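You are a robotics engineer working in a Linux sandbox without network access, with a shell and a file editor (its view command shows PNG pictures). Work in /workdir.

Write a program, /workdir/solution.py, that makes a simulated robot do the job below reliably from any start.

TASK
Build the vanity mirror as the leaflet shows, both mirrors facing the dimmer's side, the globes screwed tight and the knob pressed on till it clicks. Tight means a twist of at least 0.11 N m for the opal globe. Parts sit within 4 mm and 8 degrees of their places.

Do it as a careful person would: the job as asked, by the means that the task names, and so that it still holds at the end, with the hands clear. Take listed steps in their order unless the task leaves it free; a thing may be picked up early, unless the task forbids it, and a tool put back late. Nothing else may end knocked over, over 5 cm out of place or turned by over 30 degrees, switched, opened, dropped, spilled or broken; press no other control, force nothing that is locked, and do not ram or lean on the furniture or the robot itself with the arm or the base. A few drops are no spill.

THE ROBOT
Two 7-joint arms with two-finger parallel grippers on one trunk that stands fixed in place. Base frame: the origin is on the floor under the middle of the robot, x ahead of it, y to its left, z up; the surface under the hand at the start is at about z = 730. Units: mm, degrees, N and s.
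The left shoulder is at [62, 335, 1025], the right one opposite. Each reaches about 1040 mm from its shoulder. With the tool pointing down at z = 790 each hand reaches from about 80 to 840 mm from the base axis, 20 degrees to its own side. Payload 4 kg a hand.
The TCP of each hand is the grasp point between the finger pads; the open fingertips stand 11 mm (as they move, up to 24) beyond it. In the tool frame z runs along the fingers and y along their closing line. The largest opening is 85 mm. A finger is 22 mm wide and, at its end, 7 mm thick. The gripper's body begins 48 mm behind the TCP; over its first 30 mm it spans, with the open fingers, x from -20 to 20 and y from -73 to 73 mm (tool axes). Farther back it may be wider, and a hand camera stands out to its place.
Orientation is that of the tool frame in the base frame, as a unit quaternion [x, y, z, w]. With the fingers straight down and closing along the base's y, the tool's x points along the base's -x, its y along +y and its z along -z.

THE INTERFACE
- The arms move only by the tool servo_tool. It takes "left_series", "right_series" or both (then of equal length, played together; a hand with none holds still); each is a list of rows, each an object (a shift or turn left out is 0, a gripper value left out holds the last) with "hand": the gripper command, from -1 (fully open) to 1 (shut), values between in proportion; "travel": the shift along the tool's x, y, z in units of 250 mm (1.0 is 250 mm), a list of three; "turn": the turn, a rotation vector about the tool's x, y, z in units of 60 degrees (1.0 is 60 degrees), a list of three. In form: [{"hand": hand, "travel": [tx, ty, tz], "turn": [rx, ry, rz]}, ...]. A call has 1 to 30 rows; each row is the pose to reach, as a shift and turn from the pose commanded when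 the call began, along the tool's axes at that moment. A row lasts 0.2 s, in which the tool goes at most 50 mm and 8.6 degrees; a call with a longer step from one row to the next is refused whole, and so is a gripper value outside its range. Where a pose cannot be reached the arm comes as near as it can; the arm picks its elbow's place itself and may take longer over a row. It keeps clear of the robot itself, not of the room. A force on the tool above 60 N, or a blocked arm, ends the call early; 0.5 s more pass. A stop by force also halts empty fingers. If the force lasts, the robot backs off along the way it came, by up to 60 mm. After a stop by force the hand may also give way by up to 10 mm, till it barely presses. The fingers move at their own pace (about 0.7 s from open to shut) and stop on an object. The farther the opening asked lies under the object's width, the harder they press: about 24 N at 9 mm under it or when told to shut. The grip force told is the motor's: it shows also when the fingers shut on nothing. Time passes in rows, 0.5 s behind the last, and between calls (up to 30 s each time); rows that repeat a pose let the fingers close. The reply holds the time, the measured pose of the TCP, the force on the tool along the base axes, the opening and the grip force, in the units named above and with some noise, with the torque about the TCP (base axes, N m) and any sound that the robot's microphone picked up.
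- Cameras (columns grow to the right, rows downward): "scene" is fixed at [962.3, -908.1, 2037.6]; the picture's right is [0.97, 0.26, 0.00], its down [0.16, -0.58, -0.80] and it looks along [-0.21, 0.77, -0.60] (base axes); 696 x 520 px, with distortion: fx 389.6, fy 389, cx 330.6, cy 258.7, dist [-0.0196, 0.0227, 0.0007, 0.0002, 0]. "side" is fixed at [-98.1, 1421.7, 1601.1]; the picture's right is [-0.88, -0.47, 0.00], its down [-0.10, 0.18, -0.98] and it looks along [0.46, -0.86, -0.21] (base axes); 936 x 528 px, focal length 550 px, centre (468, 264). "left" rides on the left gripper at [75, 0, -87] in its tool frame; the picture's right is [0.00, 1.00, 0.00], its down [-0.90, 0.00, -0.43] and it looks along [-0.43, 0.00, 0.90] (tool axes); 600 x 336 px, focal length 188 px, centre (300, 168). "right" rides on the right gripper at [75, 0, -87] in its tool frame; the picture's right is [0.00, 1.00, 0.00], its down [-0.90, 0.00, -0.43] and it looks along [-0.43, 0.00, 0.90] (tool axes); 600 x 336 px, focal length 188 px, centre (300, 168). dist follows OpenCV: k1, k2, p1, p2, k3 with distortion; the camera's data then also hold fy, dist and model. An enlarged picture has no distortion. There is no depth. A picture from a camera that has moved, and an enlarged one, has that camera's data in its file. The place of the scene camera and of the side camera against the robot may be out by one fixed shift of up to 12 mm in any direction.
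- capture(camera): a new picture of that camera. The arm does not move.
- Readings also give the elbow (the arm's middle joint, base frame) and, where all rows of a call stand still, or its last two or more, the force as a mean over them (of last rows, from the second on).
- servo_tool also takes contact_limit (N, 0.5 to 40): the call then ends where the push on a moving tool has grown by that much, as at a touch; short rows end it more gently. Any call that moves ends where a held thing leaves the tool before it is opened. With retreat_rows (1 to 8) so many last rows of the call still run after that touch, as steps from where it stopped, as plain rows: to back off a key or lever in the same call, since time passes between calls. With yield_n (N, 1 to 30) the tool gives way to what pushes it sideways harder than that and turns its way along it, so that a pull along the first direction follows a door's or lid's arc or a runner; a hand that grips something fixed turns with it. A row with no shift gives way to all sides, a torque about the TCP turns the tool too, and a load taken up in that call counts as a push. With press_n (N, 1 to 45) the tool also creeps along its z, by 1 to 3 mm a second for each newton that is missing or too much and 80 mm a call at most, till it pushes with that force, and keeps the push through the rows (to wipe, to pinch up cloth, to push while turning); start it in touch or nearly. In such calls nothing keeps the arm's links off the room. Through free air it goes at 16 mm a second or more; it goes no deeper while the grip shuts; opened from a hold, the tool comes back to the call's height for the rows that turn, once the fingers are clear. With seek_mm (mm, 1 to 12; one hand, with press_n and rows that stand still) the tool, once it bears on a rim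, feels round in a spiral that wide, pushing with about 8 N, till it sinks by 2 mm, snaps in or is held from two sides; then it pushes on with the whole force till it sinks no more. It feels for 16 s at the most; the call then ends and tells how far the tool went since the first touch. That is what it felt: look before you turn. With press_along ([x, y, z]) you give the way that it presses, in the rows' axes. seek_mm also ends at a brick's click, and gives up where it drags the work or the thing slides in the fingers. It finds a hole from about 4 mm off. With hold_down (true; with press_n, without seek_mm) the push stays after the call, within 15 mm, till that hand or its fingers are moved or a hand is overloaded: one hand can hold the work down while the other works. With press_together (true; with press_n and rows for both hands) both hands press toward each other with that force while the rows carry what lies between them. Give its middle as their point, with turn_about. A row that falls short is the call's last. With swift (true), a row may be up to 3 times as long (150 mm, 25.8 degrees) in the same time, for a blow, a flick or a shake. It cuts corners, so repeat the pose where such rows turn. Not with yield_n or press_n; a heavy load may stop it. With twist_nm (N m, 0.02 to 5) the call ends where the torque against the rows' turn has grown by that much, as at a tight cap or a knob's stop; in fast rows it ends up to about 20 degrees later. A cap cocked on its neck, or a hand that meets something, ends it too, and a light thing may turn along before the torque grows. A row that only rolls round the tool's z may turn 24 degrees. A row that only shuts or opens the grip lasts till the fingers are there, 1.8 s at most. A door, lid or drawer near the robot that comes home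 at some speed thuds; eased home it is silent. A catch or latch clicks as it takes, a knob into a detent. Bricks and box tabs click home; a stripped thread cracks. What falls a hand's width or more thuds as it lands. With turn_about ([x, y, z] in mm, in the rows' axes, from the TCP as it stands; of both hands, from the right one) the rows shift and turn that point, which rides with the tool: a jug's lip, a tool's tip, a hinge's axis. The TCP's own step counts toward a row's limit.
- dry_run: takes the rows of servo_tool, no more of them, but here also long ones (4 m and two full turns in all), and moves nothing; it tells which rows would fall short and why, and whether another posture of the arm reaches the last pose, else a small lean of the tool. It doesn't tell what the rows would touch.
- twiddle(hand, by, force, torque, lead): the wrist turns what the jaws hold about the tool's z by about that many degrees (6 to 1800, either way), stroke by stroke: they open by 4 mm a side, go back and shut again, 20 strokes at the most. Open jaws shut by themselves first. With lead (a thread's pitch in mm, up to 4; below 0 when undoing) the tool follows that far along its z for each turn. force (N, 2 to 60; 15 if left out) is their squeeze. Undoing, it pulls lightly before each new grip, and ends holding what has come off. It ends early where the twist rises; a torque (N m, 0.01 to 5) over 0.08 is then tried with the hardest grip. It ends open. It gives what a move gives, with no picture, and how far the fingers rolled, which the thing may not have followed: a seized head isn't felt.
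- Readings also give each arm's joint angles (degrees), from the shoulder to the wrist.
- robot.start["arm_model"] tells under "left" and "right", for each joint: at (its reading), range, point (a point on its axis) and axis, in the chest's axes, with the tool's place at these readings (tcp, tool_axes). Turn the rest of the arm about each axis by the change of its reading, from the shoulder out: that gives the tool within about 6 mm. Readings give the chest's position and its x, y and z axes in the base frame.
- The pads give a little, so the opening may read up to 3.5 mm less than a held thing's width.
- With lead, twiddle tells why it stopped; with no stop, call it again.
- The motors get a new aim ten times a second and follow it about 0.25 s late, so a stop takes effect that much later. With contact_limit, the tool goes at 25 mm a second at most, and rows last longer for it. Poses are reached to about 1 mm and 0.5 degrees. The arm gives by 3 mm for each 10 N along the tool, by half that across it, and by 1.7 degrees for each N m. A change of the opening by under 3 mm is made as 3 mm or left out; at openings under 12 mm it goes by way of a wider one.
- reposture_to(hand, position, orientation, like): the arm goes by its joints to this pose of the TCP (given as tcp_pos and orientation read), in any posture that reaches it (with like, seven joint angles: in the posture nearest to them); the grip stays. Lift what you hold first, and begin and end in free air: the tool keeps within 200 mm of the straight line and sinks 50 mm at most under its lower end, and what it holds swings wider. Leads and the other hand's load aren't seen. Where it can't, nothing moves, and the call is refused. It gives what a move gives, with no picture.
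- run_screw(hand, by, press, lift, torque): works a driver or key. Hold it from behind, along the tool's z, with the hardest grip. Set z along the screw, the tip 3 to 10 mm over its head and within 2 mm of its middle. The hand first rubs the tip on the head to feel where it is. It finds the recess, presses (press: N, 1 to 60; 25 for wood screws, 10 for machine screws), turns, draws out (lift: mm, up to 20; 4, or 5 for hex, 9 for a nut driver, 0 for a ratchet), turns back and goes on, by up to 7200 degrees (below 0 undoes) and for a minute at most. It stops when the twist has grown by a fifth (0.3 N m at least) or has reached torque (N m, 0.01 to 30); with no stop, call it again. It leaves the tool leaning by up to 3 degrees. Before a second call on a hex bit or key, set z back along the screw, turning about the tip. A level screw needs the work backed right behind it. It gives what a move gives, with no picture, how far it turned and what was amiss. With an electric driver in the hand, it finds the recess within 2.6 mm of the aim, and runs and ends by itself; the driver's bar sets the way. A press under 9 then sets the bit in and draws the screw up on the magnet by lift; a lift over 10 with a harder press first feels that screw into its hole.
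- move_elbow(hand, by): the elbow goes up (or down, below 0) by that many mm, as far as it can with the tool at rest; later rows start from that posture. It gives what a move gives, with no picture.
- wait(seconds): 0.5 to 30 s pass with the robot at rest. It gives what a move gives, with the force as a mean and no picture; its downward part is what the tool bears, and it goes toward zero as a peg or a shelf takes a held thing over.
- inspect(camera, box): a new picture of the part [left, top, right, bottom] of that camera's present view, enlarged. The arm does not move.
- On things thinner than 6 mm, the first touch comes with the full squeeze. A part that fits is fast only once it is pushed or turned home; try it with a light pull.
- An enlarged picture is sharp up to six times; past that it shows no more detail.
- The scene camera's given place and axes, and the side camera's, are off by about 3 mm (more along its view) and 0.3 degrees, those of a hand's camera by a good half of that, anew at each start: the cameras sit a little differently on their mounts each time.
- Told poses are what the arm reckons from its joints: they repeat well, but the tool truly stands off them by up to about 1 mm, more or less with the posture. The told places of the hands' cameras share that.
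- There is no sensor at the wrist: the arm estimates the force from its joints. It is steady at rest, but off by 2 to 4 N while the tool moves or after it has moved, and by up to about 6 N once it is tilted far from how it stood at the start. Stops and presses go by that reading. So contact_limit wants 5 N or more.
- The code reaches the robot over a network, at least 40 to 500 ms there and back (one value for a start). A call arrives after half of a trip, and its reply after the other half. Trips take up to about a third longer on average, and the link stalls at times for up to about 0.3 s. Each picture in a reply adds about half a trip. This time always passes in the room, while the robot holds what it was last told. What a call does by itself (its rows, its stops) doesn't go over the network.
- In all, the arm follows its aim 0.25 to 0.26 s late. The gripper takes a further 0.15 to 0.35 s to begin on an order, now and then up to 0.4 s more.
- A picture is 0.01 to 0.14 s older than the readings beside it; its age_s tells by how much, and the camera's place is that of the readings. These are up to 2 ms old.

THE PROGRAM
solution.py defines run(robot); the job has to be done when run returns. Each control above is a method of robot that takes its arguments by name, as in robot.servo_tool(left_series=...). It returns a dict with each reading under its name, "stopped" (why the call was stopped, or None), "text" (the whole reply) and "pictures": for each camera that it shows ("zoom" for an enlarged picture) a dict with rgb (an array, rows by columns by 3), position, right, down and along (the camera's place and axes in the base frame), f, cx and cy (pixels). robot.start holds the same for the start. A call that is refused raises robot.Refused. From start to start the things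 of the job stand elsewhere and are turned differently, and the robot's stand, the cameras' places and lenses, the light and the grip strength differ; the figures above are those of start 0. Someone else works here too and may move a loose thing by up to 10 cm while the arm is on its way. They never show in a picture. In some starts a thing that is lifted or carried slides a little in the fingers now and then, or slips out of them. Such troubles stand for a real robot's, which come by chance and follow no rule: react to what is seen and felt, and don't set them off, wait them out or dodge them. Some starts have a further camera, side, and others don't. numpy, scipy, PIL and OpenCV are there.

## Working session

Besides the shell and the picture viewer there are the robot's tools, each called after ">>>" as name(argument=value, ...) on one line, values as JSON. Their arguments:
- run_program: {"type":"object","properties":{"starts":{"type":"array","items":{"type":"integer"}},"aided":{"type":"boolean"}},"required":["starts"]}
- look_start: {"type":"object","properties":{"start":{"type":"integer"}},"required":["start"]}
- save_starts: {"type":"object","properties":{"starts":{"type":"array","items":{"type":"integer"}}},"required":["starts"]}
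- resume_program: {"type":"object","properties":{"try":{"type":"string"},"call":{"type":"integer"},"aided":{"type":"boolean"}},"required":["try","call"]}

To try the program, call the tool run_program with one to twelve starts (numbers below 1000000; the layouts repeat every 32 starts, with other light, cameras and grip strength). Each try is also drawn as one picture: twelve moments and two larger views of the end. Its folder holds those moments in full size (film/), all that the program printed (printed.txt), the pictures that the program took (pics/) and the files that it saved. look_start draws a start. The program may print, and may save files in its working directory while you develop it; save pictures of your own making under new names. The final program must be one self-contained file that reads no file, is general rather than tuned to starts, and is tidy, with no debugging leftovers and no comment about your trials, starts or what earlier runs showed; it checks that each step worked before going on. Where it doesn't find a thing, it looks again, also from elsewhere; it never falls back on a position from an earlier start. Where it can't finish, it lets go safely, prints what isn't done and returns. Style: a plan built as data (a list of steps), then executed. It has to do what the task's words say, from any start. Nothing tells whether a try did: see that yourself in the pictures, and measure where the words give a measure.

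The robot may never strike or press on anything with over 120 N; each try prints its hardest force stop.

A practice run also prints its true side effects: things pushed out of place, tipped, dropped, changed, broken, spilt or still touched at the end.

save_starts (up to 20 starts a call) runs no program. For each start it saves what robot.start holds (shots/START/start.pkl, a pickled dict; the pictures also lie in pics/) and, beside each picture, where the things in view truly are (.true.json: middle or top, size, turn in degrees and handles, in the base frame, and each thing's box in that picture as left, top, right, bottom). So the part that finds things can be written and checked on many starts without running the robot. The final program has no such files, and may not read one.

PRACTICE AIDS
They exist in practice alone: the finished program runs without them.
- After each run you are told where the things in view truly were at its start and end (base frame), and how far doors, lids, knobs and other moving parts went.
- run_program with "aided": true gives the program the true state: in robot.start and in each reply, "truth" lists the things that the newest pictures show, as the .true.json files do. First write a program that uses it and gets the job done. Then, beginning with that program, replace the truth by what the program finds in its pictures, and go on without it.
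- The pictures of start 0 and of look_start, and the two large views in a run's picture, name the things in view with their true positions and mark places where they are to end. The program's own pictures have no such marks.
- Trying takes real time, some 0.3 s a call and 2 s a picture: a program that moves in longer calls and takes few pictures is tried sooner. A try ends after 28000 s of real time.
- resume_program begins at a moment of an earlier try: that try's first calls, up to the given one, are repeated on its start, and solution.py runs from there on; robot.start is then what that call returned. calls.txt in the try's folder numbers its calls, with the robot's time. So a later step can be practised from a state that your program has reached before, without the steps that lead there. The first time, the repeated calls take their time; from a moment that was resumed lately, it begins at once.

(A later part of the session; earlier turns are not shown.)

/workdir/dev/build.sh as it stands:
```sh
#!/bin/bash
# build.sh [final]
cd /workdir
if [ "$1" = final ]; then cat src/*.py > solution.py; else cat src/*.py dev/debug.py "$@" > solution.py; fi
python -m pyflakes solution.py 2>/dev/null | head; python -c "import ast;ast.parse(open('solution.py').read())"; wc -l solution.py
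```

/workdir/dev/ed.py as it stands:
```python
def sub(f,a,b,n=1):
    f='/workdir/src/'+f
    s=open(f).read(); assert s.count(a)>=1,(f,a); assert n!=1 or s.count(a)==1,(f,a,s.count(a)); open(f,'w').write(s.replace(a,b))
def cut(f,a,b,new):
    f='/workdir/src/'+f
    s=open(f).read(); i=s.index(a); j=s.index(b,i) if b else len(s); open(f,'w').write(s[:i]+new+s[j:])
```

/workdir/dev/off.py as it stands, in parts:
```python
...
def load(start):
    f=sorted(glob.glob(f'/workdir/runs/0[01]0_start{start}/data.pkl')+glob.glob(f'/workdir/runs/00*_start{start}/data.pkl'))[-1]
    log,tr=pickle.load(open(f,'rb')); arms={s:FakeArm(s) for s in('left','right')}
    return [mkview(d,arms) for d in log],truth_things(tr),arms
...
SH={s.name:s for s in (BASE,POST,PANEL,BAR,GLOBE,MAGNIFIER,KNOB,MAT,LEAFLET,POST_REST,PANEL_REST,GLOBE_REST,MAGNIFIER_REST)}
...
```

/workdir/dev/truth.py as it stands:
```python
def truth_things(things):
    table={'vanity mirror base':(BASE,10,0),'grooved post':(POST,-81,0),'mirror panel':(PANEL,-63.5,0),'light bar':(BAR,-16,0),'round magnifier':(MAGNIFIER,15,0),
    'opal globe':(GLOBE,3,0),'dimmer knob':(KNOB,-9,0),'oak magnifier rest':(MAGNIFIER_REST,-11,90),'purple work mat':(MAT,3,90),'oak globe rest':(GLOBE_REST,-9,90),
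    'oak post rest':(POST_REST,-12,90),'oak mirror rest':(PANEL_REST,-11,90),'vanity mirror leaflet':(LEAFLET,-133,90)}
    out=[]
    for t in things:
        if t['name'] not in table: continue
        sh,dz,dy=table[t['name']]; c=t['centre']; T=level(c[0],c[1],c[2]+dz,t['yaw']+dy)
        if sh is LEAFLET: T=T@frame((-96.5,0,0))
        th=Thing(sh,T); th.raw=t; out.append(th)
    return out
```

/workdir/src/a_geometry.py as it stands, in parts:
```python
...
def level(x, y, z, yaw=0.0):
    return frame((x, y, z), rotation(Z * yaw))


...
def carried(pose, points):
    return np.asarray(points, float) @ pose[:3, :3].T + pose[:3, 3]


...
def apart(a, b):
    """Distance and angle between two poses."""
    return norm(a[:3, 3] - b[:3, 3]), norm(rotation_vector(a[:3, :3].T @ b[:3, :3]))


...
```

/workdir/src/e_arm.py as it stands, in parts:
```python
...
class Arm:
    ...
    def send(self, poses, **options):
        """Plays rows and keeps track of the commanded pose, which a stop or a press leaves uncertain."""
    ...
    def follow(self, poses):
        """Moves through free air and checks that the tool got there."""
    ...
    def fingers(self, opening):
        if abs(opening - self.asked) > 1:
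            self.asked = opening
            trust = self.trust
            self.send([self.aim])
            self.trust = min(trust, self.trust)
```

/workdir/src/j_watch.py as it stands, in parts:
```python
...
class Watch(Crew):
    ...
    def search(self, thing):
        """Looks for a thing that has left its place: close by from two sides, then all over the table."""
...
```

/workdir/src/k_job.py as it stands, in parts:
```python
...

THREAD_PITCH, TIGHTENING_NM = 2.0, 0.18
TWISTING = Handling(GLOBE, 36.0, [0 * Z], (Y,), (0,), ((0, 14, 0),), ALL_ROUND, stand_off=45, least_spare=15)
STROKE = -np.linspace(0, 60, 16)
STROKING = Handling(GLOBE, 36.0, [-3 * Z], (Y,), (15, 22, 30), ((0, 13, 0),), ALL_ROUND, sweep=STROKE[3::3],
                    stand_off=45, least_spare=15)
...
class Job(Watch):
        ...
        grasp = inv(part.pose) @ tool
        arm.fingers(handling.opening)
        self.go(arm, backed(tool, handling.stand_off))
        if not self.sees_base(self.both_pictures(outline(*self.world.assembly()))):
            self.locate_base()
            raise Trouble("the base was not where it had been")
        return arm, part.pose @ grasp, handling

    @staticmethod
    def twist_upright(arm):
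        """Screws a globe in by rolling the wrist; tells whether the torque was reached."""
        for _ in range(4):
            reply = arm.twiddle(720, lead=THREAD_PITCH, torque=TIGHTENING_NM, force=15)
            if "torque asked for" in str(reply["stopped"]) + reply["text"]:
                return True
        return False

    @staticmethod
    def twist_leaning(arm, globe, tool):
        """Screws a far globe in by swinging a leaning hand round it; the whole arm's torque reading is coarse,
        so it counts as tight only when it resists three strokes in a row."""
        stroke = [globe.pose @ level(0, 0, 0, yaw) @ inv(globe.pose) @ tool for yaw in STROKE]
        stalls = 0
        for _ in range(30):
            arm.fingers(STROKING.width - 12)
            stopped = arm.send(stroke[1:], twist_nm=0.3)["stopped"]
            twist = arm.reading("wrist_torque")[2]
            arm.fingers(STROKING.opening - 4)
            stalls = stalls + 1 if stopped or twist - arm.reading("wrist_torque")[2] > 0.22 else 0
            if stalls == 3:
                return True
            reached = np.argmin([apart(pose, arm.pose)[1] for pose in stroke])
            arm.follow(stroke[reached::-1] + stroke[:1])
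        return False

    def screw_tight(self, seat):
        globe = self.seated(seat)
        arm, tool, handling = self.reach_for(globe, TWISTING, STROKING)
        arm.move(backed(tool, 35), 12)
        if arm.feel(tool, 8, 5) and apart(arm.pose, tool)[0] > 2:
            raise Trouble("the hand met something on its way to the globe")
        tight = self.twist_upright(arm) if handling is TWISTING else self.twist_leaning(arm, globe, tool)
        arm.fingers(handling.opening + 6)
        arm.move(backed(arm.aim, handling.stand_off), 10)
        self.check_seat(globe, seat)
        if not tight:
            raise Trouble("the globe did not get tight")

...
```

>>> resume_program(try="030_start69", call=660, aided=true)

```text
start 69: the program ran to its end; ended at 1338 s after 172 calls; force stops 0; side effects: none; picture: runs/031_start69/film.png
truly, at the start (base frame, mm): vanity mirror base middle [621.0, 181.0, 756.0], turned -21.0 degrees; grooved post middle [510.0, 395.0, 822.0], turned -90.0 degrees; grooved post middle [510.0, 325.0, 822.0], turned 180.0 degrees; mirror panel middle [665.0, 410.0, 804.0], turned -90.0 degrees; light bar middle [757.0, -210.0, 752.0], turned -57.0 degrees; round magnifier middle [414.0, 0.0, 771.0], turned -22.0 degrees; opal globe middle [724.0, 20.0, 750.0], turned -110.0 degrees; opal globe middle [481.0, 39.0, 750.0], turned 80.0 degrees; opal globe middle [440.0, -47.0, 750.0], turned 102.0 degrees; opal globe middle [527.0, -122.0, 750.0], turned -87.0 degrees; dimmer knob middle [719.0, -47.0, 745.0], turned 36.0 degrees; oak post rest middle [510.0, 360.0, 748.0], turned -90.0 degrees; oak mirror rest middle [665.0, 410.0, 747.0], turned -90.0 degrees; purple work mat middle [595.0, 130.0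, 733.0], turned -90.0 degrees; oak magnifier rest middle [510.0, -190.0, 747.0], turned -90.0 degrees; oak globe rest middle [620.0, -160.0, 745.0], turned -90.0 degrees
truly, at the end (base frame, mm): vanity mirror base middle [621.0, 181.0, 756.0], turned -21.0 degrees; grooved post middle [722.0, 166.0, 825.0], turned 159.0 degrees; grooved post middle [535.0, 237.0, 825.0], turned -21.0 degrees; mirror panel middle [630.0, 201.0, 829.0], turned -20.0 degrees; light bar middle [629.0, 201.0, 910.0], turned -20.0 degrees; round magnifier middle [414.0, 0.0, 771.0], turned -22.0 degrees; opal globe middle [727.0, 165.0, 941.0], turned 138.0 degrees; opal globe middle [661.0, 189.0, 941.0], turned -79.0 degrees; opal globe middle [530.0, 238.0, 941.0], turned 176.0 degrees; opal globe middle [596.0, 214.0, 941.0], turned -111.0 degrees; dimmer knob middle [719.0, -47.0, 745.0], turned 36.0 degrees; vanity mirror leaflet middle [890.0, 138.0, 863.0], turned -90.0 degrees; purple work mat middle [595.0, 130.0, 733.0], turned -90.0 degrees; oak mirror rest middle [664.0, 410.0, 747.0], turned -90.0 degrees; oak post rest middle [510.0, 360.0, 748.0], turned -90.0 degrees; oak globe rest middle [620.0, -160.0, 745.0], turned -90.0 degrees
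0      60 T -0.21 -0.19 -0.21 drop 0.02 F [-1. -2.  0.] 947.0 77.0
1      60 T -0.03 -0.23 -0.22 drop -0.01 F [-3. -2. -1.] 946.0 17.0
2      60 T -0.18 -0.17 -0.18 drop 0.01 F [-1. -1. -0.] 946.0 -43.0
3      60 T -0.10 -0.23 -0.23 drop 0.00 F [ 1. -1. -1.] 946.0 -103.0
4 stop 44 T -0.29 -0.16 -0.14 drop -0.02 F [ 1. -1. -0.] 945.0 -148.0
5 stop 44 T -0.37 -0.22 -0.21 drop -0.01 F [-2. -1. -1.] 945.0 167.0
6      60 T -0.14 -0.12 -0.26 drop 0.14 F [ 0. -2.  2.] 945.0 107.0
7      60 T -0.30 -0.11 -0.11 drop 0.00 F [-1.  1. -0.] 945.0 47.0
8      60 T -0.26 -0.18 -0.20 drop 0.02 F [-1. -1. -0.] 944.0 -13.0
9      60 T -0.32 -0.20 -0.20 drop 0.00 F [ 0. -1. -1.] 944.0 -73.0
10 stop 28 T -0.33 -0.22 -0.19 drop -0.03 F [-1. -1. -1.] 944.0 -100.0
11      60 T -0.22 -0.15 -0.17 drop 0.02 F [-2. -1.  2.] 943.0 -160.0
12      60 T -0.26 -0.25 -0.26 drop 0.01 F [-0. -2.  2.] 943.0 140.0
13 stop 36 T -0.26 -0.16 -0.15 drop -0.01 F [ 0. -2.  0.] 943.0 104.0
14 stop 44 T -0.21 -0.27 -0.27 drop 0.00 F [-1. -1. -0.] 943.0 61.0
15      60 T -0.11 -0.21 -0.19 drop -0.02 F [-1. -1.  1.] 942.0 1.0
16      60 T -0.03 -0.23 -0.24 drop 0.01 F [-2.  0.  0.] 942.0 -59.0
17      60 T -0.27 -0.05 -0.07 drop 0.02 F [ 0.  0. -0.] 942.0 -119.0
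18      60 T -0.16 -0.17 -0.18 drop 0.01 F [-1.  0.  1.] 941.0 -179.0
19 stop 24 T -0.25 -0.31 -0.26 drop -0.05 F [-1. -0.  0.] 941.0 155.0
20 stop 20 T -0.17 -0.20 -0.16 drop -0.04 F [ 0. -3. -3.] 941.0 137.0
21 stop 0 T -0.32 -0.44 -0.31 drop -0.13 F [-2.  2. -2.] 941.0 137.0
22 stop 0 T -0.46 -0.23 -0.34 drop 0.11 F [-1. -1.  1.] 941.0 138.0
23 stop 4 T -0.11 -0.29 -0.31 drop 0.02 F [ 0.  0. -0.] 941.0 137.0
24 stop 0 T -0.28 -0.26 -0.23 drop -0.03 F [-2. -1. -0.] 941.0 137.0
25 stop 4 T -0.24 -0.17 -0.16 drop -0.01 F [-1. -1.  1.] 941.0 136.0
26 stop 0 T -0.34 -0.19 -0.15 drop -0.04 F [ 1. -2. -1.] 941.0 136.0
27 stop 0 T -0.24 -0.16 -0.08 drop -0.08 F [ 1. -1. -1.] 941.0 138.0
28 stop 4 T -0.07 -0.24 -0.21 drop -0.03 F [-1.  0.  1.] 941.0 136.0
29 stop 0 T -0.24 -0.32 -0.30 drop -0.02 F [-2.  1.  0.] 941.0 137.0
30 stop 4 T -0.22 -0.26 -0.31 drop 0.05 F [-1. -0. -1.] 941.0 136.0
31 stop 4 T -0.32 -0.28 -0.25 drop -0.03 F [-0.  1.  1.] 941.0 136.0
32 stop 0 T -0.29 -0.51 -0.50 drop -0.01 F [2. 0. 0.] 941.0 136.0
33 stop 0 T -0.08 -0.13 -0.16 drop 0.03 F [-2.  1. -2.] 941.0 138.0
real 139 cpu 2 views 0 rss 89
```

```bash
cd /workdir; export PYTHONPATH=$PYTHONPATH:/workdir/dev; python - <<'E'
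from off import *
import collections
D=collections.defaultdict(list)
for d in sorted(glob.glob('runs/030_start*')+glob.glob('runs/029_start*')+glob.glob('runs/028_start*')):
    raw,fits=pickle.load(open(d+'/data.pkl','rb'))
    for F in fits:
        if len(F['free'])==2 and tuple(F['free'][0][0])==(2,2,2,1,1,.3):
            n,p,_=F['after'][0][0]; b=F['after'][1][0][1]; l=inv(b)@p
            tr=[t for t in raw[F['views'][0]]['truth'] if n.split()[-1] in t['name'] and 'rest' not in t['name']]
            if not tr: continue
            t=min(tr,key=lambda t:norm(carried(p,SH[n].centre)-t['centre']))
            D[n,t['centre'][2]].append(l[2,3])
for k in sorted(D): a=np.array(D[k]); print(k,len(a),np.round([a.min(),np.percentile(a,3),np.median(a),np.percentile(a,97),a.max()],1))
E
```

```text
('globe', 941.0) 194 [182.4 182.6 183.1 183.7 193.3]
('globe', 946.0) 2 [188.1 188.1 188.1 188.1 188.1]
('globe', 947.0) 96 [188.6 188.7 189.1 189.4 189.5]
('knob', 775.0) 48 [-1.5 -1.1  0.1  0.6  0.8]
('knob', 777.0) 24 [1.  1.2 1.5 2.  2.1]
('light bar', 910.0) 48 [127.4 127.9 128.5 128.8 128.9]
('magnifier', 791.0) 48 [38.9 39.4 40.1 40.5 40.6]
('mirror panel', 829.0) 50 [-3.8 -3.2 -1.1  0.1  0.2]
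('post', 825.0) 96 [-24.7 -22.7 -22.  -21.5 -21.3]
```

```bash
cd /workdir; export PYTHONPATH=$PYTHONPATH:/workdir/dev; python - <<'E'
from ed import *
cut('k_job.py','    @staticmethod\n    def twist_leaning','    def screw_tight','''    @staticmethod
    def twist_leaning(arm, globe, tool):
        """Screws a far globe in by swinging a leaning hand round it; tells whether it got tight.

        The whole arm's torque reading is coarse, so the globe has to stop several strokes in a row right at their
        start, or to hold against the slipping fingers long after the thread's end.
        """
        stroke = [globe.pose @ level(0, 0, 0, yaw) @ inv(globe.pose) @ tool for yaw in STROKE]
        stalls, swung = 0, 0.0
        for _ in range(45):
            arm.fingers(STROKING.width - 12)
            arm.send(stroke[1:], twist_nm=0.3)
            arm.fingers(STROKING.opening - 4)
            reached = np.argmin([apart(pose, arm.pose)[1] for pose in stroke])
            arm.follow(stroke[reached::-1] + stroke[:1])
            stalls, swung = stalls + 1 if reached < 3 else 0, swung - STROKE[reached]
            if stalls >= (3 if swung > 0.9 * THREAD_TURN else 6) or swung > 1.6 * THREAD_TURN:
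                return True
        return False

''')
sub('k_job.py','THREAD_PITCH, TIGHTENING_NM = 2.0, 0.18','THREAD_PITCH, THREAD_TURN, TIGHTENING_NM = 2.0, 1080.0, 0.18')
E
grep -h "twiddle" runs/030_start*/debug.txt | sed 's/.*stop: //' | cut -c1-260 | awk '{k=$0; gsub(/[-0-9.]+/,"",k); c[k]++; e[k]=$0} END{for(k in c) print c[k], e[k]}' | sort -rn | head
```

```text
27 the twist at the wrist rose to the torque asked for heard: None pos [364.3, 112.9, 961.6] F [1.3, 0.2, -0.9] w 50.5 {'fingers rolled': 322.0, 'strokes': 4}
27 None heard: None pos [364.1, 111.2, 961.9] F [1.3, 0.8, -1.1] w 50.8 {'fingers rolled': 720.0, 'strokes': 5}
4 the twist at the wrist rose to the torque asked for heard: None pos [549.8, 82.5, 960.9] F [3.1, 3.2, -0.7] w 50.8 {'head pan, tilt': [-2.1, 57.3], 'fingers rolled': 353.0, 'strokes': 5}
4 None heard: None pos [550.4, 83.0, 961.3] F [1.2, 2.1, 0.2] w 51.7 {'head pan, tilt': [-2.1, 57.3], 'fingers rolled': 720.0, 'strokes': 6}
```

```bash
cd /workdir; grep -h "twiddle" runs/02[1-9]_start*/debug.txt runs/030_start*/debug.txt | python -c "
import sys,re
t=0;out=[]
for l in sys.stdin:
    m=re.search(r\"'fingers rolled': ([-0-9.]+)\",l)
    if not m: continue
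    t+=float(m.group(1))
    if 'stop: None' not in l: out.append((round(t),l.split('stop: ')[1][:30])); t=0
out.sort(); print(len(out),out[:12],out[-5:])"; sed -n '/    def press_down/,/    def fingers/p' src/e_arm.py
```

```text
172 [(1042, 'the twist at the wrist rose to'), (1042, 'the twist at the wrist rose to'), (1042, 'the twist at the wrist rose to'), (1042, 'the twist at the wrist rose to'), (1042, 'the twist at the wrist rose to'), (1042, 'the twist at the wrist rose to'), (1042, 'the twist at the wrist rose to'), (1042, 'the twist at the wrist rose to'), (1042, 'the twist at the wrist rose to'), (1052, 'the twist at the wrist rose to'), (1052, 'the twist at the wrist rose to'), (1052, 'the twist at the wrist rose to')] [(1079, 'the twist at the wrist rose to'), (1079, 'the twist at the wrist rose to'), (1079, 'the twist at the wrist rose to'), (1080, 'the twist at the wrist rose to'), (1082, 'the twist at the wrist rose to')]
    def press_down(self, force, rows=8, **options):
        return self.send([self.aim] * rows, press_n=force, press_along=(-Z @ self.aim[:3, :3]).tolist(), **options)

    def twiddle(self, by, **options):
        reply = self.link.call("twiddle", hand=self.side, by=by, **options)
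        self.asked = self.opening
        self.forget_aim()
        return reply

    def fingers(self, opening):
```

```bash
cd /workdir; dev/build.sh; du -sh runs; df -h /workdir | tail -1
```

```text
2186 solution.py
12G	runs
/dev/vda        252G   14G   68G  17% /
```

>>> run_program(starts=[69,70,96,99,104,105,106,108], aided=true)

```text
start 69: the program ran to its end; ended at 1370 s after 638 calls; force stops 0; side effects: none; picture: runs/032_start69/film.png
truly, at the start (base frame, mm): vanity mirror base middle [621.0, 181.0, 756.0], turned -21.0 degrees; grooved post middle [510.0, 395.0, 822.0], turned -90.0 degrees; grooved post middle [510.0, 325.0, 822.0], turned 180.0 degrees; mirror panel middle [665.0, 410.0, 804.0], turned -90.0 degrees; light bar middle [757.0, -210.0, 752.0], turned -57.0 degrees; round magnifier middle [414.0, 0.0, 771.0], turned -22.0 degrees; opal globe middle [724.0, 20.0, 750.0], turned -110.0 degrees; opal globe middle [481.0, 39.0, 750.0], turned 80.0 degrees; opal globe middle [440.0, -47.0, 750.0], turned 102.0 degrees; opal globe middle [527.0, -122.0, 750.0], turned -87.0 degrees; dimmer knob middle [719.0, -47.0, 745.0], turned 36.0 degrees; oak post rest middle [510.0, 360.0, 748.0], turned -90.0 degrees; oak mirror rest middle [665.0, 410.0, 747.0], turned -90.0 degrees; purple work mat middle [595.0, 130.0, 733.0], turned -90.0 degrees; oak magnifier rest middle [510.0, -190.0, 747.0], turned -90.0 degrees; oak globe rest middle [620.0, -160.0, 745.0], turned -90.0 degrees
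truly, at the end (base frame, mm): vanity mirror base middle [621.0, 181.0, 756.0], turned -21.0 degrees; grooved post middle [722.0, 166.0, 825.0], turned 160.0 degrees; grooved post middle [535.0, 237.0, 825.0], turned -21.0 degrees; mirror panel middle [629.0, 201.0, 829.0], turned -20.0 degrees; light bar middle [628.0, 202.0, 910.0], turned -20.0 degrees; round magnifier middle [559.0, 172.0, 791.0], turned -21.0 degrees; opal globe middle [727.0, 165.0, 941.0], turned -98.0 degrees; opal globe middle [661.0, 189.0, 941.0], turned -88.0 degrees; opal globe middle [595.0, 214.0, 941.0], turned -152.0 degrees; opal globe middle [530.0, 238.0, 941.0], turned -178.0 degrees; dimmer knob middle [662.0, 134.0, 775.0], turned 90.0 degrees
The vanity mirror is built.
real 994 cpu 181 views 230 rss 397

start 70: the program ran to its end; ended at 1301 s after 549 calls; force stops 0; side effects: none; picture: runs/032_start70/film.png
truly, at the start (base frame, mm): vanity mirror base middle [625.0, 193.0, 756.0], turned 24.0 degrees; grooved post middle [498.0, 402.0, 822.0], turned -89.0 degrees; grooved post middle [499.0, 332.0, 822.0], turned -179.0 degrees; mirror panel middle [653.0, 419.0, 804.0], turned -89.0 degrees; light bar middle [718.0, -106.0, 752.0], turned 94.0 degrees; round magnifier middle [544.0, -156.0, 777.0], turned -53.0 degrees; opal globe middle [662.0, -50.0, 750.0], turned 31.0 degrees; opal globe middle [616.0, -116.0, 769.0], turned -89.0 degrees; opal globe middle [618.0, -311.0, 750.0], turned -140.0 degrees; opal globe middle [488.0, -273.0, 750.0], turned 13.0 degrees; dimmer knob middle [461.0, 14.0, 745.0], turned -172.0 degrees; oak post rest middle [498.0, 367.0, 748.0], turned -89.0 degrees; oak magnifier rest middle [507.0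, -183.0, 747.0], turned -89.0 degrees; purple work mat middle [587.0, 138.0, 733.0], turned -89.0 degrees; oak mirror rest middle [653.0, 419.0, 747.0], turned -89.0 degrees; oak globe rest middle [616.0, -151.0, 745.0], turned -89.0 degrees
truly, at the end (base frame, mm): vanity mirror base middle [625.0, 193.0, 756.0], turned 24.0 degrees; grooved post middle [525.0, 172.0, 825.0], turned 24.0 degrees; grooved post middle [708.0, 254.0, 825.0], turned -156.0 degrees; mirror panel middle [617.0, 213.0, 829.0], turned 24.0 degrees; light bar middle [617.0, 213.0, 910.0], turned 24.0 degrees; round magnifier middle [588.0, 143.0, 791.0], turned 24.0 degrees; opal globe middle [713.0, 256.0, 941.0], turned -122.0 degrees; opal globe middle [521.0, 170.0, 941.0], turned -125.0 degrees; opal globe middle [649.0, 227.0, 941.0], turned -142.0 degrees; opal globe middle [585.0, 199.0, 941.0], turned 173.0 degrees; dimmer knob middle [688.0, 188.0, 775.0], turned 62.0 degrees
The vanity mirror is built.
real 990 cpu 190 views 230 rss 399

start 96: the program ran to its end; ended at 1313 s after 559 calls; force stops 0; side effects: none; picture: runs/032_start96/film.png
truly, at the start (base frame, mm): vanity mirror base middle [510.0, 30.0, 756.0], turned 5.0 degrees; grooved post middle [411.0, 336.0, 822.0], turned -91.0 degrees; grooved post middle [410.0, 266.0, 822.0], turned 179.0 degrees; mirror panel middle [566.0, 349.0, 804.0], turned -91.0 degrees; light bar middle [684.0, -278.0, 751.0], turned 54.0 degrees; round magnifier middle [338.0, -305.0, 777.0], turned 100.0 degrees; opal globe middle [444.0, -284.0, 750.0], turned -165.0 degrees; opal globe middle [346.0, -89.0, 750.0], turned -143.0 degrees; opal globe middle [332.0, -172.0, 750.0], turned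 169.0 degrees; opal globe middle [412.0, -360.0, 750.0], turned -67.0 degrees; dimmer knob middle [441.0, -105.0, 745.0], turned 76.0 degrees; purple work mat middle [492.0, 70.0, 733.0], turned -91.0 degrees; oak globe rest middle [513.0, -220.0, 745.0], turned -91.0 degrees; oak magnifier rest middle [403.0, -248.0, 747.0], turned -91.0 degrees; vanity mirror leaflet middle [790.0, 69.0, 863.0], turned -89.0 degrees; oak post rest middle [410.0, 301.0, 748.0], turned -91.0 degrees
truly, at the end (base frame, mm): vanity mirror base middle [511.0, 30.0, 756.0], turned 5.0 degrees; grooved post middle [608.0, 61.0, 825.0], turned -175.0 degrees; grooved post middle [409.0, 43.0, 825.0], turned 5.0 degrees; mirror panel middle [508.0, 52.0, 829.0], turned 5.0 degrees; light bar middle [509.0, 52.0, 910.0], turned 5.0 degrees; round magnifier middle [458.0, -4.0, 791.0], turned 5.0 degrees; opal globe middle [613.0, 62.0, 941.0], turned 30.0 degrees; opal globe middle [474.0, 49.0, 941.0], turned 68.0 degrees; opal globe middle [404.0, 42.0, 941.0], turned -124.0 degrees; opal globe middle [544.0, 55.0, 941.0], turned -92.0 degrees; dimmer knob middle [568.0, 5.0, 775.0], turned -55.0 degrees
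The vanity mirror is built.
real 1017 cpu 207 views 232 rss 401

start 99: the program ran to its end; ended at 1351 s after 672 calls; force stops 0; side effects: none; picture: runs/032_start99/film.png
truly, at the start (base frame, mm): vanity mirror base middle [575.0, 36.0, 756.0], turned 164.0 degrees; grooved post middle [514.0, 328.0, 822.0], turned -90.0 degrees; grooved post middle [514.0, 258.0, 822.0], turned 180.0 degrees; mirror panel middle [669.0, 343.0, 804.0], turned -90.0 degrees; light bar middle [697.0, -353.0, 752.0], turned -80.0 degrees; round magnifier middle [497.0, -139.0, 777.0], turned 33.0 degrees; opal globe middle [441.0, -284.0, 750.0], turned 136.0 degrees; opal globe middle [571.0, -185.0, 750.0], turned -132.0 degrees; opal globe middle [749.0, -145.0, 750.0], turned -53.0 degrees; opal globe middle [683.0, -105.0, 750.0], turned 138.0 degrees; dimmer knob middle [421.0, -126.0, 743.0], turned -114.0 degrees; oak magnifier rest middle [514.0, -257.0, 747.0], turned -90.0 degrees; oak globe rest middle [624.0, -227.0, 745.0], turned -90.0 degrees; purple work mat middle [599.0, 63.0, 733.0], turned -90.0 degrees; oak post rest middle [514.0, 293.0, 748.0], turned -90.0 degrees
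truly, at the end (base frame, mm): vanity mirror base middle [575.0, 36.0, 756.0], turned 164.0 degrees; grooved post middle [666.0, -12.0, 825.0], turned 164.0 degrees; grooved post middle [473.0, 43.0, 825.0], turned -16.0 degrees; mirror panel middle [569.0, 16.0, 829.0], turned 164.0 degrees; light bar middle [562.0, -42.0, 753.0], turned -16.0 degrees; round magnifier middle [497.0, -139.0, 777.0], turned 33.0 degrees; opal globe middle [587.0, -82.0, 754.0], turned 169.0 degrees; opal globe middle [451.0, -48.0, 754.0], turned -31.0 degrees; opal globe middle [654.0, -101.0, 754.0], turned -18.0 degrees; opal globe middle [520.0, -62.0, 754.0], turned 164.0 degrees; dimmer knob middle [421.0, -126.0, 743.0], turned -114.0 degrees
screw globe 3 tight: the base was not where it had been
screw globe 3 tight: the base was not where it had been
screw globe 4 tight: the base was not where it had been
Stopped: the base was not found. Not done: screw globe 4 tight; stand the magnifier in the base; set the knob on its shaft; press the knob on till it clicks; look the work over; take the hands away
real 955 cpu 187 views 248 rss 619

start 104: the program ran to its end; ended at 1678 s after 660 calls; force stops 0; side effects: none; picture: runs/032_start104/film.png
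truly, at the start (base frame, mm): vanity mirror base middle [428.0, 103.0, 756.0], turned -174.0 degrees; grooved post middle [358.0, 355.0, 822.0], turned -89.0 degrees; grooved post middle [359.0, 285.0, 822.0], turned -179.0 degrees; mirror panel middle [513.0, 372.0, 804.0], turned -89.0 degrees; light bar middle [571.0, -197.0, 752.0], turned -89.0 degrees; round magnifier middle [676.0, -220.0, 737.0], turned -72.0 degrees; opal globe middle [360.0, -87.0, 750.0], turned -152.0 degrees; opal globe middle [354.0, -18.0, 750.0], turned 54.0 degrees; opal globe middle [587.0, -27.0, 750.0], turned 4.0 degrees; opal globe middle [432.0, -325.0, 750.0], turned 95.0 degrees; dimmer knob middle [424.0, -135.0, 745.0], turned -69.0 degrees; oak mirror rest middle [513.0, 372.0, 747.0], turned -89.0 degrees; oak post rest middle [358.0, 320.0, 748.0], turned -89.0 degrees; oak globe rest middle [476.0, -198.0, 745.0], turned -89.0 degrees; purple work mat middle [447.0, 91.0, 733.0], turned -89.0 degrees; oak magnifier rest middle [367.0, -230.0, 747.0], turned -89.0 degrees
truly, at the end (base frame, mm): vanity mirror base middle [428.0, 103.0, 756.0], turned -174.0 degrees; grooved post middle [331.0, 70.0, 825.0], turned 6.0 degrees; grooved post middle [530.0, 92.0, 825.0], turned -174.0 degrees; mirror panel middle [430.0, 81.0, 829.0], turned -173.0 degrees; light bar middle [431.0, 81.0, 910.0], turned 7.0 degrees; round magnifier middle [479.0, 139.0, 791.0], turned -174.0 degrees; opal globe middle [536.0, 94.0, 941.0], turned -107.0 degrees; opal globe middle [466.0, 86.0, 941.0], turned -107.0 degrees; opal globe middle [327.0, 69.0, 941.0], turned -56.0 degrees; opal globe middle [396.0, 77.0, 941.0], turned -111.0 degrees; dimmer knob middle [370.0, 127.0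, 775.0], turned 13.0 degrees
The vanity mirror is built.
real 1141 cpu 229 views 263 rss 514

start 105: the program ran to its end; ended at 1565 s after 732 calls; force stops 0; side effects: none; picture: runs/032_start105/film.png
truly, at the start (base frame, mm): vanity mirror base middle [558.0, 56.0, 756.0], turned -91.0 degrees; grooved post middle [453.0, 324.0, 822.0], turned -91.0 degrees; grooved post middle [452.0, 254.0, 822.0], turned 179.0 degrees; mirror panel middle [609.0, 336.0, 804.0], turned -91.0 degrees; light bar middle [705.0, -270.0, 752.0], turned 41.0 degrees; round magnifier middle [366.0, -47.0, 777.0], turned -17.0 degrees; opal globe middle [649.0, -77.0, 750.0], turned -132.0 degrees; opal globe middle [518.0, -188.0, 750.0], turned -58.0 degrees; opal globe middle [467.0, -362.0, 750.0], turned 17.0 degrees; opal globe middle [646.0, -129.0, 750.0], turned 47.0 degrees; dimmer knob middle [363.0, -108.0, 745.0], turned -166.0 degrees; purple work mat middle [533.0, 57.0, 733.0], turned -91.0 degrees; oak magnifier rest middle [442.0, -261.0, 747.0], turned -91.0 degrees; oak globe rest middle [553.0, -233.0, 745.0], turned -91.0 degrees; oak post rest middle [453.0, 289.0, 748.0], turned -91.0 degrees; oak mirror rest middle [609.0, 336.0, 747.0], turned -91.0 degrees
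truly, at the end (base frame, mm): vanity mirror base middle [559.0, 57.0, 756.0], turned -91.0 degrees; grooved post middle [579.0, -43.0, 825.0], turned 89.0 degrees; grooved post middle [582.0, 157.0, 825.0], turned -91.0 degrees; mirror panel middle [580.0, 57.0, 829.0], turned -91.0 degrees; light bar middle [581.0, 57.0, 910.0], turned -91.0 degrees; round magnifier middle [530.0, 112.0, 791.0], turned -91.0 degrees; opal globe middle [580.0, 22.0, 941.0], turned -78.0 degrees; opal globe middle [579.0, -48.0, 941.0], turned -142.0 degrees; opal globe middle [581.0, 92.0, 941.0], turned 152.0 degrees; opal globe middle [582.0, 162.0, 941.0], turned 167.0 degrees; dimmer knob middle [528.0, 2.0, 775.0], turned -140.0 degrees
find the parts: not found: magnifier rest
stand the magnifier in the base: the magnifier has slid too far in the fingers
set the knob on its shaft: the right hand did not get through: stopped in row 5 (right hand): the held thing left the tool; the commanded pose is now the measured one
The vanity mirror is built.
real 1197 cpu 285 views 306 rss 399

start 106: the program ran to its end; ended at 1489 s after 600 calls; force stops 0; side effects: none; picture: runs/032_start106/film.png
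truly, at the start (base frame, mm): vanity mirror base middle [466.0, 36.0, 756.0], turned 95.0 degrees; grooved post middle [349.0, 293.0, 822.0], turned -91.0 degrees; grooved post middle [348.0, 223.0, 822.0], turned 179.0 degrees; mirror panel middle [504.0, 306.0, 804.0], turned -91.0 degrees; light bar middle [543.0, -308.0, 752.0], turned -93.0 degrees; round magnifier middle [626.0, -325.0, 771.0], turned 122.0 degrees; opal globe middle [406.0, -163.0, 750.0], turned -75.0 degrees; opal globe middle [286.0, -217.0, 750.0], turned 44.0 degrees; opal globe middle [620.0, -254.0, 746.0], turned -125.0 degrees; opal globe middle [348.0, -402.0, 750.0], turned 74.0 degrees; dimmer knob middle [301.0, -77.0, 745.0], turned 96.0 degrees; vanity mirror leaflet middle [732.0, 48.0, 863.0], turned -93.0 degrees; oak globe rest middle [452.0, -263.0, 745.0], turned -91.0 degrees; oak mirror rest middle [504.0, 306.0, 747.0], turned -91.0 degrees; purple work mat middle [431.0, 27.0, 733.0], turned -91.0 degrees; oak magnifier rest middle [341.0, -292.0, 747.0], turned -91.0 degrees
truly, at the end (base frame, mm): vanity mirror base middle [466.0, 36.0, 756.0], turned 95.0 degrees; grooved post middle [435.0, 134.0, 825.0], turned -85.0 degrees; grooved post middle [452.0, -66.0, 825.0], turned 95.0 degrees; mirror panel middle [444.0, 35.0, 829.0], turned 95.0 degrees; light bar middle [444.0, 34.0, 910.0], turned -85.0 degrees; round magnifier middle [500.0, -17.0, 791.0], turned 95.0 degrees; opal globe middle [434.0, 139.0, 941.0], turned 125.0 degrees; opal globe middle [447.0, -1.0, 941.0], turned 76.0 degrees; opal globe middle [441.0, 69.0, 941.0], turned 131.0 degrees; opal globe middle [454.0, -70.0, 941.0], turned -44.0 degrees; dimmer knob middle [491.0, 93.0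, 775.0], turned -50.0 degrees
The vanity mirror is built.
real 1065 cpu 214 views 251 rss 400

start 108: the program ran to its end; ended at 1455 s after 558 calls; force stops 0; side effects: none; picture: runs/032_start108/film.png
truly, at the start (base frame, mm): vanity mirror base middle [296.0, 47.0, 756.0], turned -92.0 degrees; grooved post middle [352.0, 355.0, 822.0], turned -90.0 degrees; grooved post middle [351.0, 285.0, 822.0], turned 180.0 degrees; mirror panel middle [507.0, 369.0, 804.0], turned -90.0 degrees; light bar middle [562.0, -282.0, 752.0], turned 94.0 degrees; round magnifier middle [529.0, -46.0, 777.0], turned 7.0 degrees; opal globe middle [336.0, -139.0, 750.0], turned 167.0 degrees; opal globe middle [541.0, -427.0, 744.0], turned 98.0 degrees; opal globe middle [466.0, -26.0, 750.0], turned 64.0 degrees; opal globe middle [670.0, -204.0, 744.0], turned 4.0 degrees; dimmer knob middle [303.0, -319.0, 745.0], turned -153.0 degrees; vanity mirror leaflet middle [733.0, 99.0, 863.0], turned -91.0 degrees; purple work mat middle [435.0, 89.0, 733.0], turned -90.0 degrees; oak globe rest middle [459.0, -201.0, 745.0], turned -90.0 degrees; oak mirror rest middle [507.0, 369.0, 747.0], turned -90.0 degrees; oak magnifier rest middle [349.0, -230.0, 747.0], turned -90.0 degrees
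truly, at the end (base frame, mm): vanity mirror base middle [296.0, 47.0, 756.0], turned -92.0 degrees; grooved post middle [321.0, 147.0, 825.0], turned -92.0 degrees; grooved post middle [315.0, -54.0, 825.0], turned 88.0 degrees; mirror panel middle [318.0, 47.0, 829.0], turned -92.0 degrees; light bar middle [317.0, 47.0, 910.0], turned -92.0 degrees; round magnifier middle [267.0, 103.0, 791.0], turned -92.0 degrees; opal globe middle [314.0, -58.0, 941.0], turned 44.0 degrees; opal globe middle [318.0, 82.0, 941.0], turned -157.0 degrees; opal globe middle [316.0, 12.0, 941.0], turned 69.0 degrees; opal globe middle [320.0, 152.0, 941.0], turned -52.0 degrees; dimmer knob middle [264.0, -7.0, 775.0], turned 42.0 degrees
The vanity mirror is built.
real 1039 cpu 193 views 232 rss 399
```

```bash
cd /workdir; n=$(grep -n "build_in.*globe" runs/032_start99/debug.txt | sed -n 3p | cut -d: -f1); sed -n "$n,\$p" runs/032_start99/debug.txt | grep -v "sight (\|close_views\|examine\|best#" | cut -c1-185 | head -95
```

```text
856 build_in (call 428) globe  
856 locate_base (call 428)
856     fit#1152 v148+2 base s4650 e0.64 m0.64 q0.57 575.5,37.1,766.3 y164.6 t0.1 mv 0.6/0.1 T 0.5,1.1,0.8 y164 t0
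856   plan globe [ 684. -103.  752.] cost 29.3 cpu 0.8 right direct lean 35 tilt 35
856   plan globe [ 572. -183.  752.] cost 43.8 cpu 1.4 left direct lean 8 tilt 72
884   plan globe [ 684. -105.  751.] cost 30.1 cpu 0.5 right direct lean 36 tilt 35
884 pick_up (call 442) globe 
900     fit#1190 v152+1 globe s158 e0.81 m0.72 q0.78 684.9,-112.2,753.4 y-96.6 t70.5 mv 1.7/0.2 T 2.7,0.3,0.7 y138 t71
904     fit#1191 v153+1 globe s158 e0.85 m0.74 q0.79 685.1,-112.2,753.4 y-96.5 t70.5 mv 0.3/0.1 T 3.0,0.3,0.7 y138 t71
907 put_down (call 453) right 
914     fit#1221 v154+3 globe s414 e0.70 m0.83 q0.57 537.3,25.0,996.0 y-45.3 t0.5 mv 1.4/0.6 T 1.3,1.1,-0.0 y159 t1
914     fit#1221 v154+3 base s4003 e0.56 m0.71 q0.48 576.0,37.6,765.9 y164.5 t0.1 mv 0.7/0.1 T 1.0,1.6,0.4 y164 t0
919     fit#1280 v157+3 globe s432 e0.63 m0.70 q0.51 536.2,25.9,968.9 y-45.4 t1.5 mv 1.5/0.8 T 1.3,0.7,-1.1 y159 t1
919     fit#1280 v157+3 base s4013 e0.61 m0.71 q0.52 576.3,37.5,765.8 y164.6 t0.1 mv 0.4/0.2 T 1.3,1.5,0.3 y164 t0
919 lower (call 463) right  
926     fit#1339 v160+3 globe s362 e0.59 m0.69 q0.47 537.2,25.0,954.6 y-46.2 t0.7 mv 1.4/0.8 T 1.3,1.1,-0.4 y159 t0
926     fit#1339 v160+3 base s3665 e0.60 m0.76 q0.51 576.8,37.5,766.0 y164.6 t0.2 mv 0.4/0.2 T 1.7,1.5,0.5 y164 t0
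926 let_go (call 468) right
935 check_seat (call 470) globe 
935     fit#1341 v163+2 globe s326 e0.68 m0.67 q0.64 537.5,26.2,955.4 y-45.4 t0.4 mv 1.5/0.1 T 1.5,2.3,0.4 y159 t0
935     fit#1341 v163+2 base s5629 e0.68 m0.76 q0.61 576.4,38.4,766.3 y164.5 t0.2 mv 1.0/0.2 T 1.4,2.4,0.8 y164 t0
935 screw_tight (call 472) 
954     fit#1342 v165+2 base s4925 e0.60 m0.59 q0.52 575.3,36.4,766.0 y164.6 t0.1 mv 2.3/0.1 T 0.3,0.5,0.5 y164 t0
954 locate_base (call 481)
954     fit#1343 v167+2 base s4928 e0.62 m0.61 q0.54 575.3,36.4,766.1 y164.6 t0.1 mv 2.3/0.1 T 0.3,0.4,0.6 y164 t0
958     fit#1344 v169+1 base s1956 e0.66 m0.69 q0.58 574.5,35.9,766.0 y164.5 t0.2 mv 3.2/0.2 T -0.6,-0.1,0.6 y164 t0
958 !! screw_tight: Trouble the base was not where it had been
958 recover (call 486)
958 screw_tight (call 486) 
961     fit#1345 v170+2 base s4943 e0.60 m0.61 q0.52 575.2,36.4,766.0 y164.6 t0.1 mv 0.9/0.1 T 0.2,0.5,0.5 y164 t0
961 locate_base (call 490)
961     fit#1346 v172+2 base s4943 e0.59 m0.59 q0.51 575.1,36.3,766.0 y164.6 t0.1 mv 0.8/0.1 T 0.1,0.3,0.5 y164 t0
965     fit#1347 v174+1 base s1961 e0.68 m0.74 q0.60 574.0,35.4,766.1 y164.5 t0.2 mv 0.7/0.2 T -1.0,-0.6,0.6 y164 t0
965 !! screw_tight: Trouble the base was not where it had been
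965 recover (call 495)
965 screw_tight (call 495) 
968     fit#1348 v175+2 base s4912 e0.65 m0.66 q0.57 575.1,36.0,766.1 y164.6 t0.1 mv 1.2/0.1 T 0.1,0.0,0.6 y164 t0
1032   call 502 twiddle {'hand': 'left', 'by': 720, 'lead': 2.0, 'torque': 0.18, 'force': 15} stop: None heard: None pos [535.2, 25.5, 963.6] F [0.7, -0.3, -0.4] w 51.4 {'fingers rolled
1074   call 503 twiddle {'hand': 'left', 'by': 720, 'lead': 2.0, 'torque': 0.18, 'force': 15} stop: the twist at the wrist rose to the torque asked for heard: None pos [535.5, 25.8, 963
1077 check_seat (call 505) globe 
1077     fit#1350 v177+2 globe s269 e0.55 m0.75 q0.48 535.5,24.8,948.3 y-45.4 t0.3 mv 1.7/0.3 T 0.5,-0.3,-0.8 y160 t0
1077     fit#1350 v177+2 base s5014 e0.69 m0.67 q0.61 574.9,36.1,766.1 y164.6 t0.1 mv 0.3/0.1 T -0.1,0.1,0.6 y164 t0
1077 build_in (call 507) globe  
1077 locate_base (call 507)
1077     fit#1351 v179+2 base s5369 e0.67 m0.65 q0.60 575.0,36.5,766.0 y164.6 t0.1 mv 0.4/0.1 T 0.0,0.5,0.5 y164 t0
1087   plan globe [ 571. -186.  751.] cost 38.7 cpu 1.1 right direct lean 17 tilt 54
1087 pick_up (call 515) globe 
1102     fit#1389 v183+1 globe s158 e0.86 m0.70 q0.84 568.9,-178.3,753.7 y106.6 t70.5 mv 0.7/0.0 T 0.1,-0.5,1.0 y-132 t71
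1106     fit#1390 v184+1 globe s158 e0.89 m0.77 q0.79 569.3,-178.6,753.7 y106.8 t70.5 mv 0.5/0.1 T 0.4,-0.9,1.0 y-132 t71
1109 put_down (call 525) right 
1114     fit#1449 v185+3 globe s496 e0.58 m0.60 q0.45 468.9,44.3,994.5 y-60.1 t0.5 mv 1.7/0.6 T 0.9,0.3,-0.5 y-102 t0
1114     fit#1449 v185+3 base s26137 e0.68 m0.59 q0.67 575.7,37.4,766.4 y164.4 t0.2 mv 1.2/0.2 T 0.7,1.4,0.9 y164 t0
1122     fit#1508 v188+3 globe s490 e0.60 m0.58 q0.48 468.2,44.5,969.5 y-61.0 t0.7 mv 2.2/0.9 T 0.3,0.4,-0.6 y-103 t0
1122     fit#1508 v188+3 base s26982 e0.65 m0.65 q0.63 575.6,38.3,765.9 y164.7 t0.2 mv 0.9/0.3 T 0.6,2.3,0.4 y164 t0
1122 lower (call 535) right  
1130     fit#1567 v191+3 globe s418 e0.58 m0.57 q0.46 469.2,44.6,954.9 y-59.6 t0.4 mv 2.1/1.2 T 0.2,0.6,-0.1 y-102 t0
1130     fit#1567 v191+3 base s33419 e0.60 m0.76 q0.54 575.7,38.9,766.0 y164.7 t0.1 mv 0.7/0.1 T 0.7,3.0,0.5 y164 t0
1130 let_go (call 540) right
1139 check_seat (call 542) globe 
1139     fit#1569 v194+2 globe s314 e0.49 m0.55 q0.42 469.7,45.5,955.2 y-60.3 t0.2 mv 1.5/0.1 T 0.7,1.6,0.2 y-102 t0
1139     fit#1569 v194+2 base s6068 e0.72 m0.79 q0.67 575.8,38.7,765.8 y164.5 t0.2 mv 0.3/0.3 T 0.8,2.6,0.3 y164 t0
1139 screw_tight (call 544) 
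1153     fit#1570 v196+2 base s4466 e0.62 m0.64 q0.55 574.5,36.7,766.4 y164.6 t0.1 mv 2.4/0.1 T -0.5,0.7,0.9 y164 t0
1153 locate_base (call 551)
1153     fit#1571 v198+2 base s4569 e0.60 m0.61 q0.53 574.6,36.6,766.4 y164.5 t0.1 mv 2.4/0.1 T -0.4,0.6,0.9 y164 t0
1157     fit#1572 v200+1 base s1973 e0.63 m0.59 q0.55 573.7,36.2,766.3 y164.4 t0.2 mv 3.3/0.2 T -1.3,0.1,0.8 y164 t0
1157 !! screw_tight: Trouble the base was not where it had been
1157 recover (call 556)
1157 screw_tight (call 556) 
1161     fit#1573 v201+2 base s5236 e0.61 m0.62 q0.54 574.4,36.6,766.3 y164.5 t0.1 mv 0.9/0.2 T -0.6,0.6,0.8 y164 t0
1161 locate_base (call 560)
1161     fit#1574 v203+2 base s5209 e0.61 m0.61 q0.54 574.6,36.6,766.3 y164.6 t0.1 mv 1.0/0.2 T -0.4,0.6,0.8 y164 t0
1166     fit#1575 v205+1 base s1962 e0.61 m0.62 q0.53 573.5,35.9,766.2 y164.5 t0.2 mv 0.4/0.2 T -1.5,-0.1,0.7 y164 t0
1166 search (call 565) base
1175     find ['base'] [('base', '574.5,37.0,766.7 y164.4 t0.0', np.float64(0.87), 'T -0.5,1.0,1.2 y164 t0')]
1180   call 573 servo_tool {} stop: None heard: thud pos [528.6, -8.9, 925.9] F [1.0, -1.1, 0.3] w 84.7 {}
1180     find ['base'] []
1187     find ['base'] [('base', '574.6,36.4,767.6 y164.4 t0.0', np.float64(1.22), 'T -0.4,0.4,2.1 y164 t0')]
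1193     find ['base'] []
1255     find ['base'] [('base', '576.5,38.2,765.2 y164.4 t0.0', np.float64(0.8), 'T 1.5,2.2,-0.3 y164 t0')]
1265     find ['base'] []
1328     find ['base'] [('base', '576.8,40.3,767.0 y164.4 t0.0', np.float64(0.93), 'T 1.8,4.3,1.5 y164 t0')]
1338     find ['base'] []
1338 !! search: Fatal the base was not found
1338 !! locate_base: Fatal the base was not found
1338 !! screw_tight: Fatal the base was not found
1338 recover (call 668)
```

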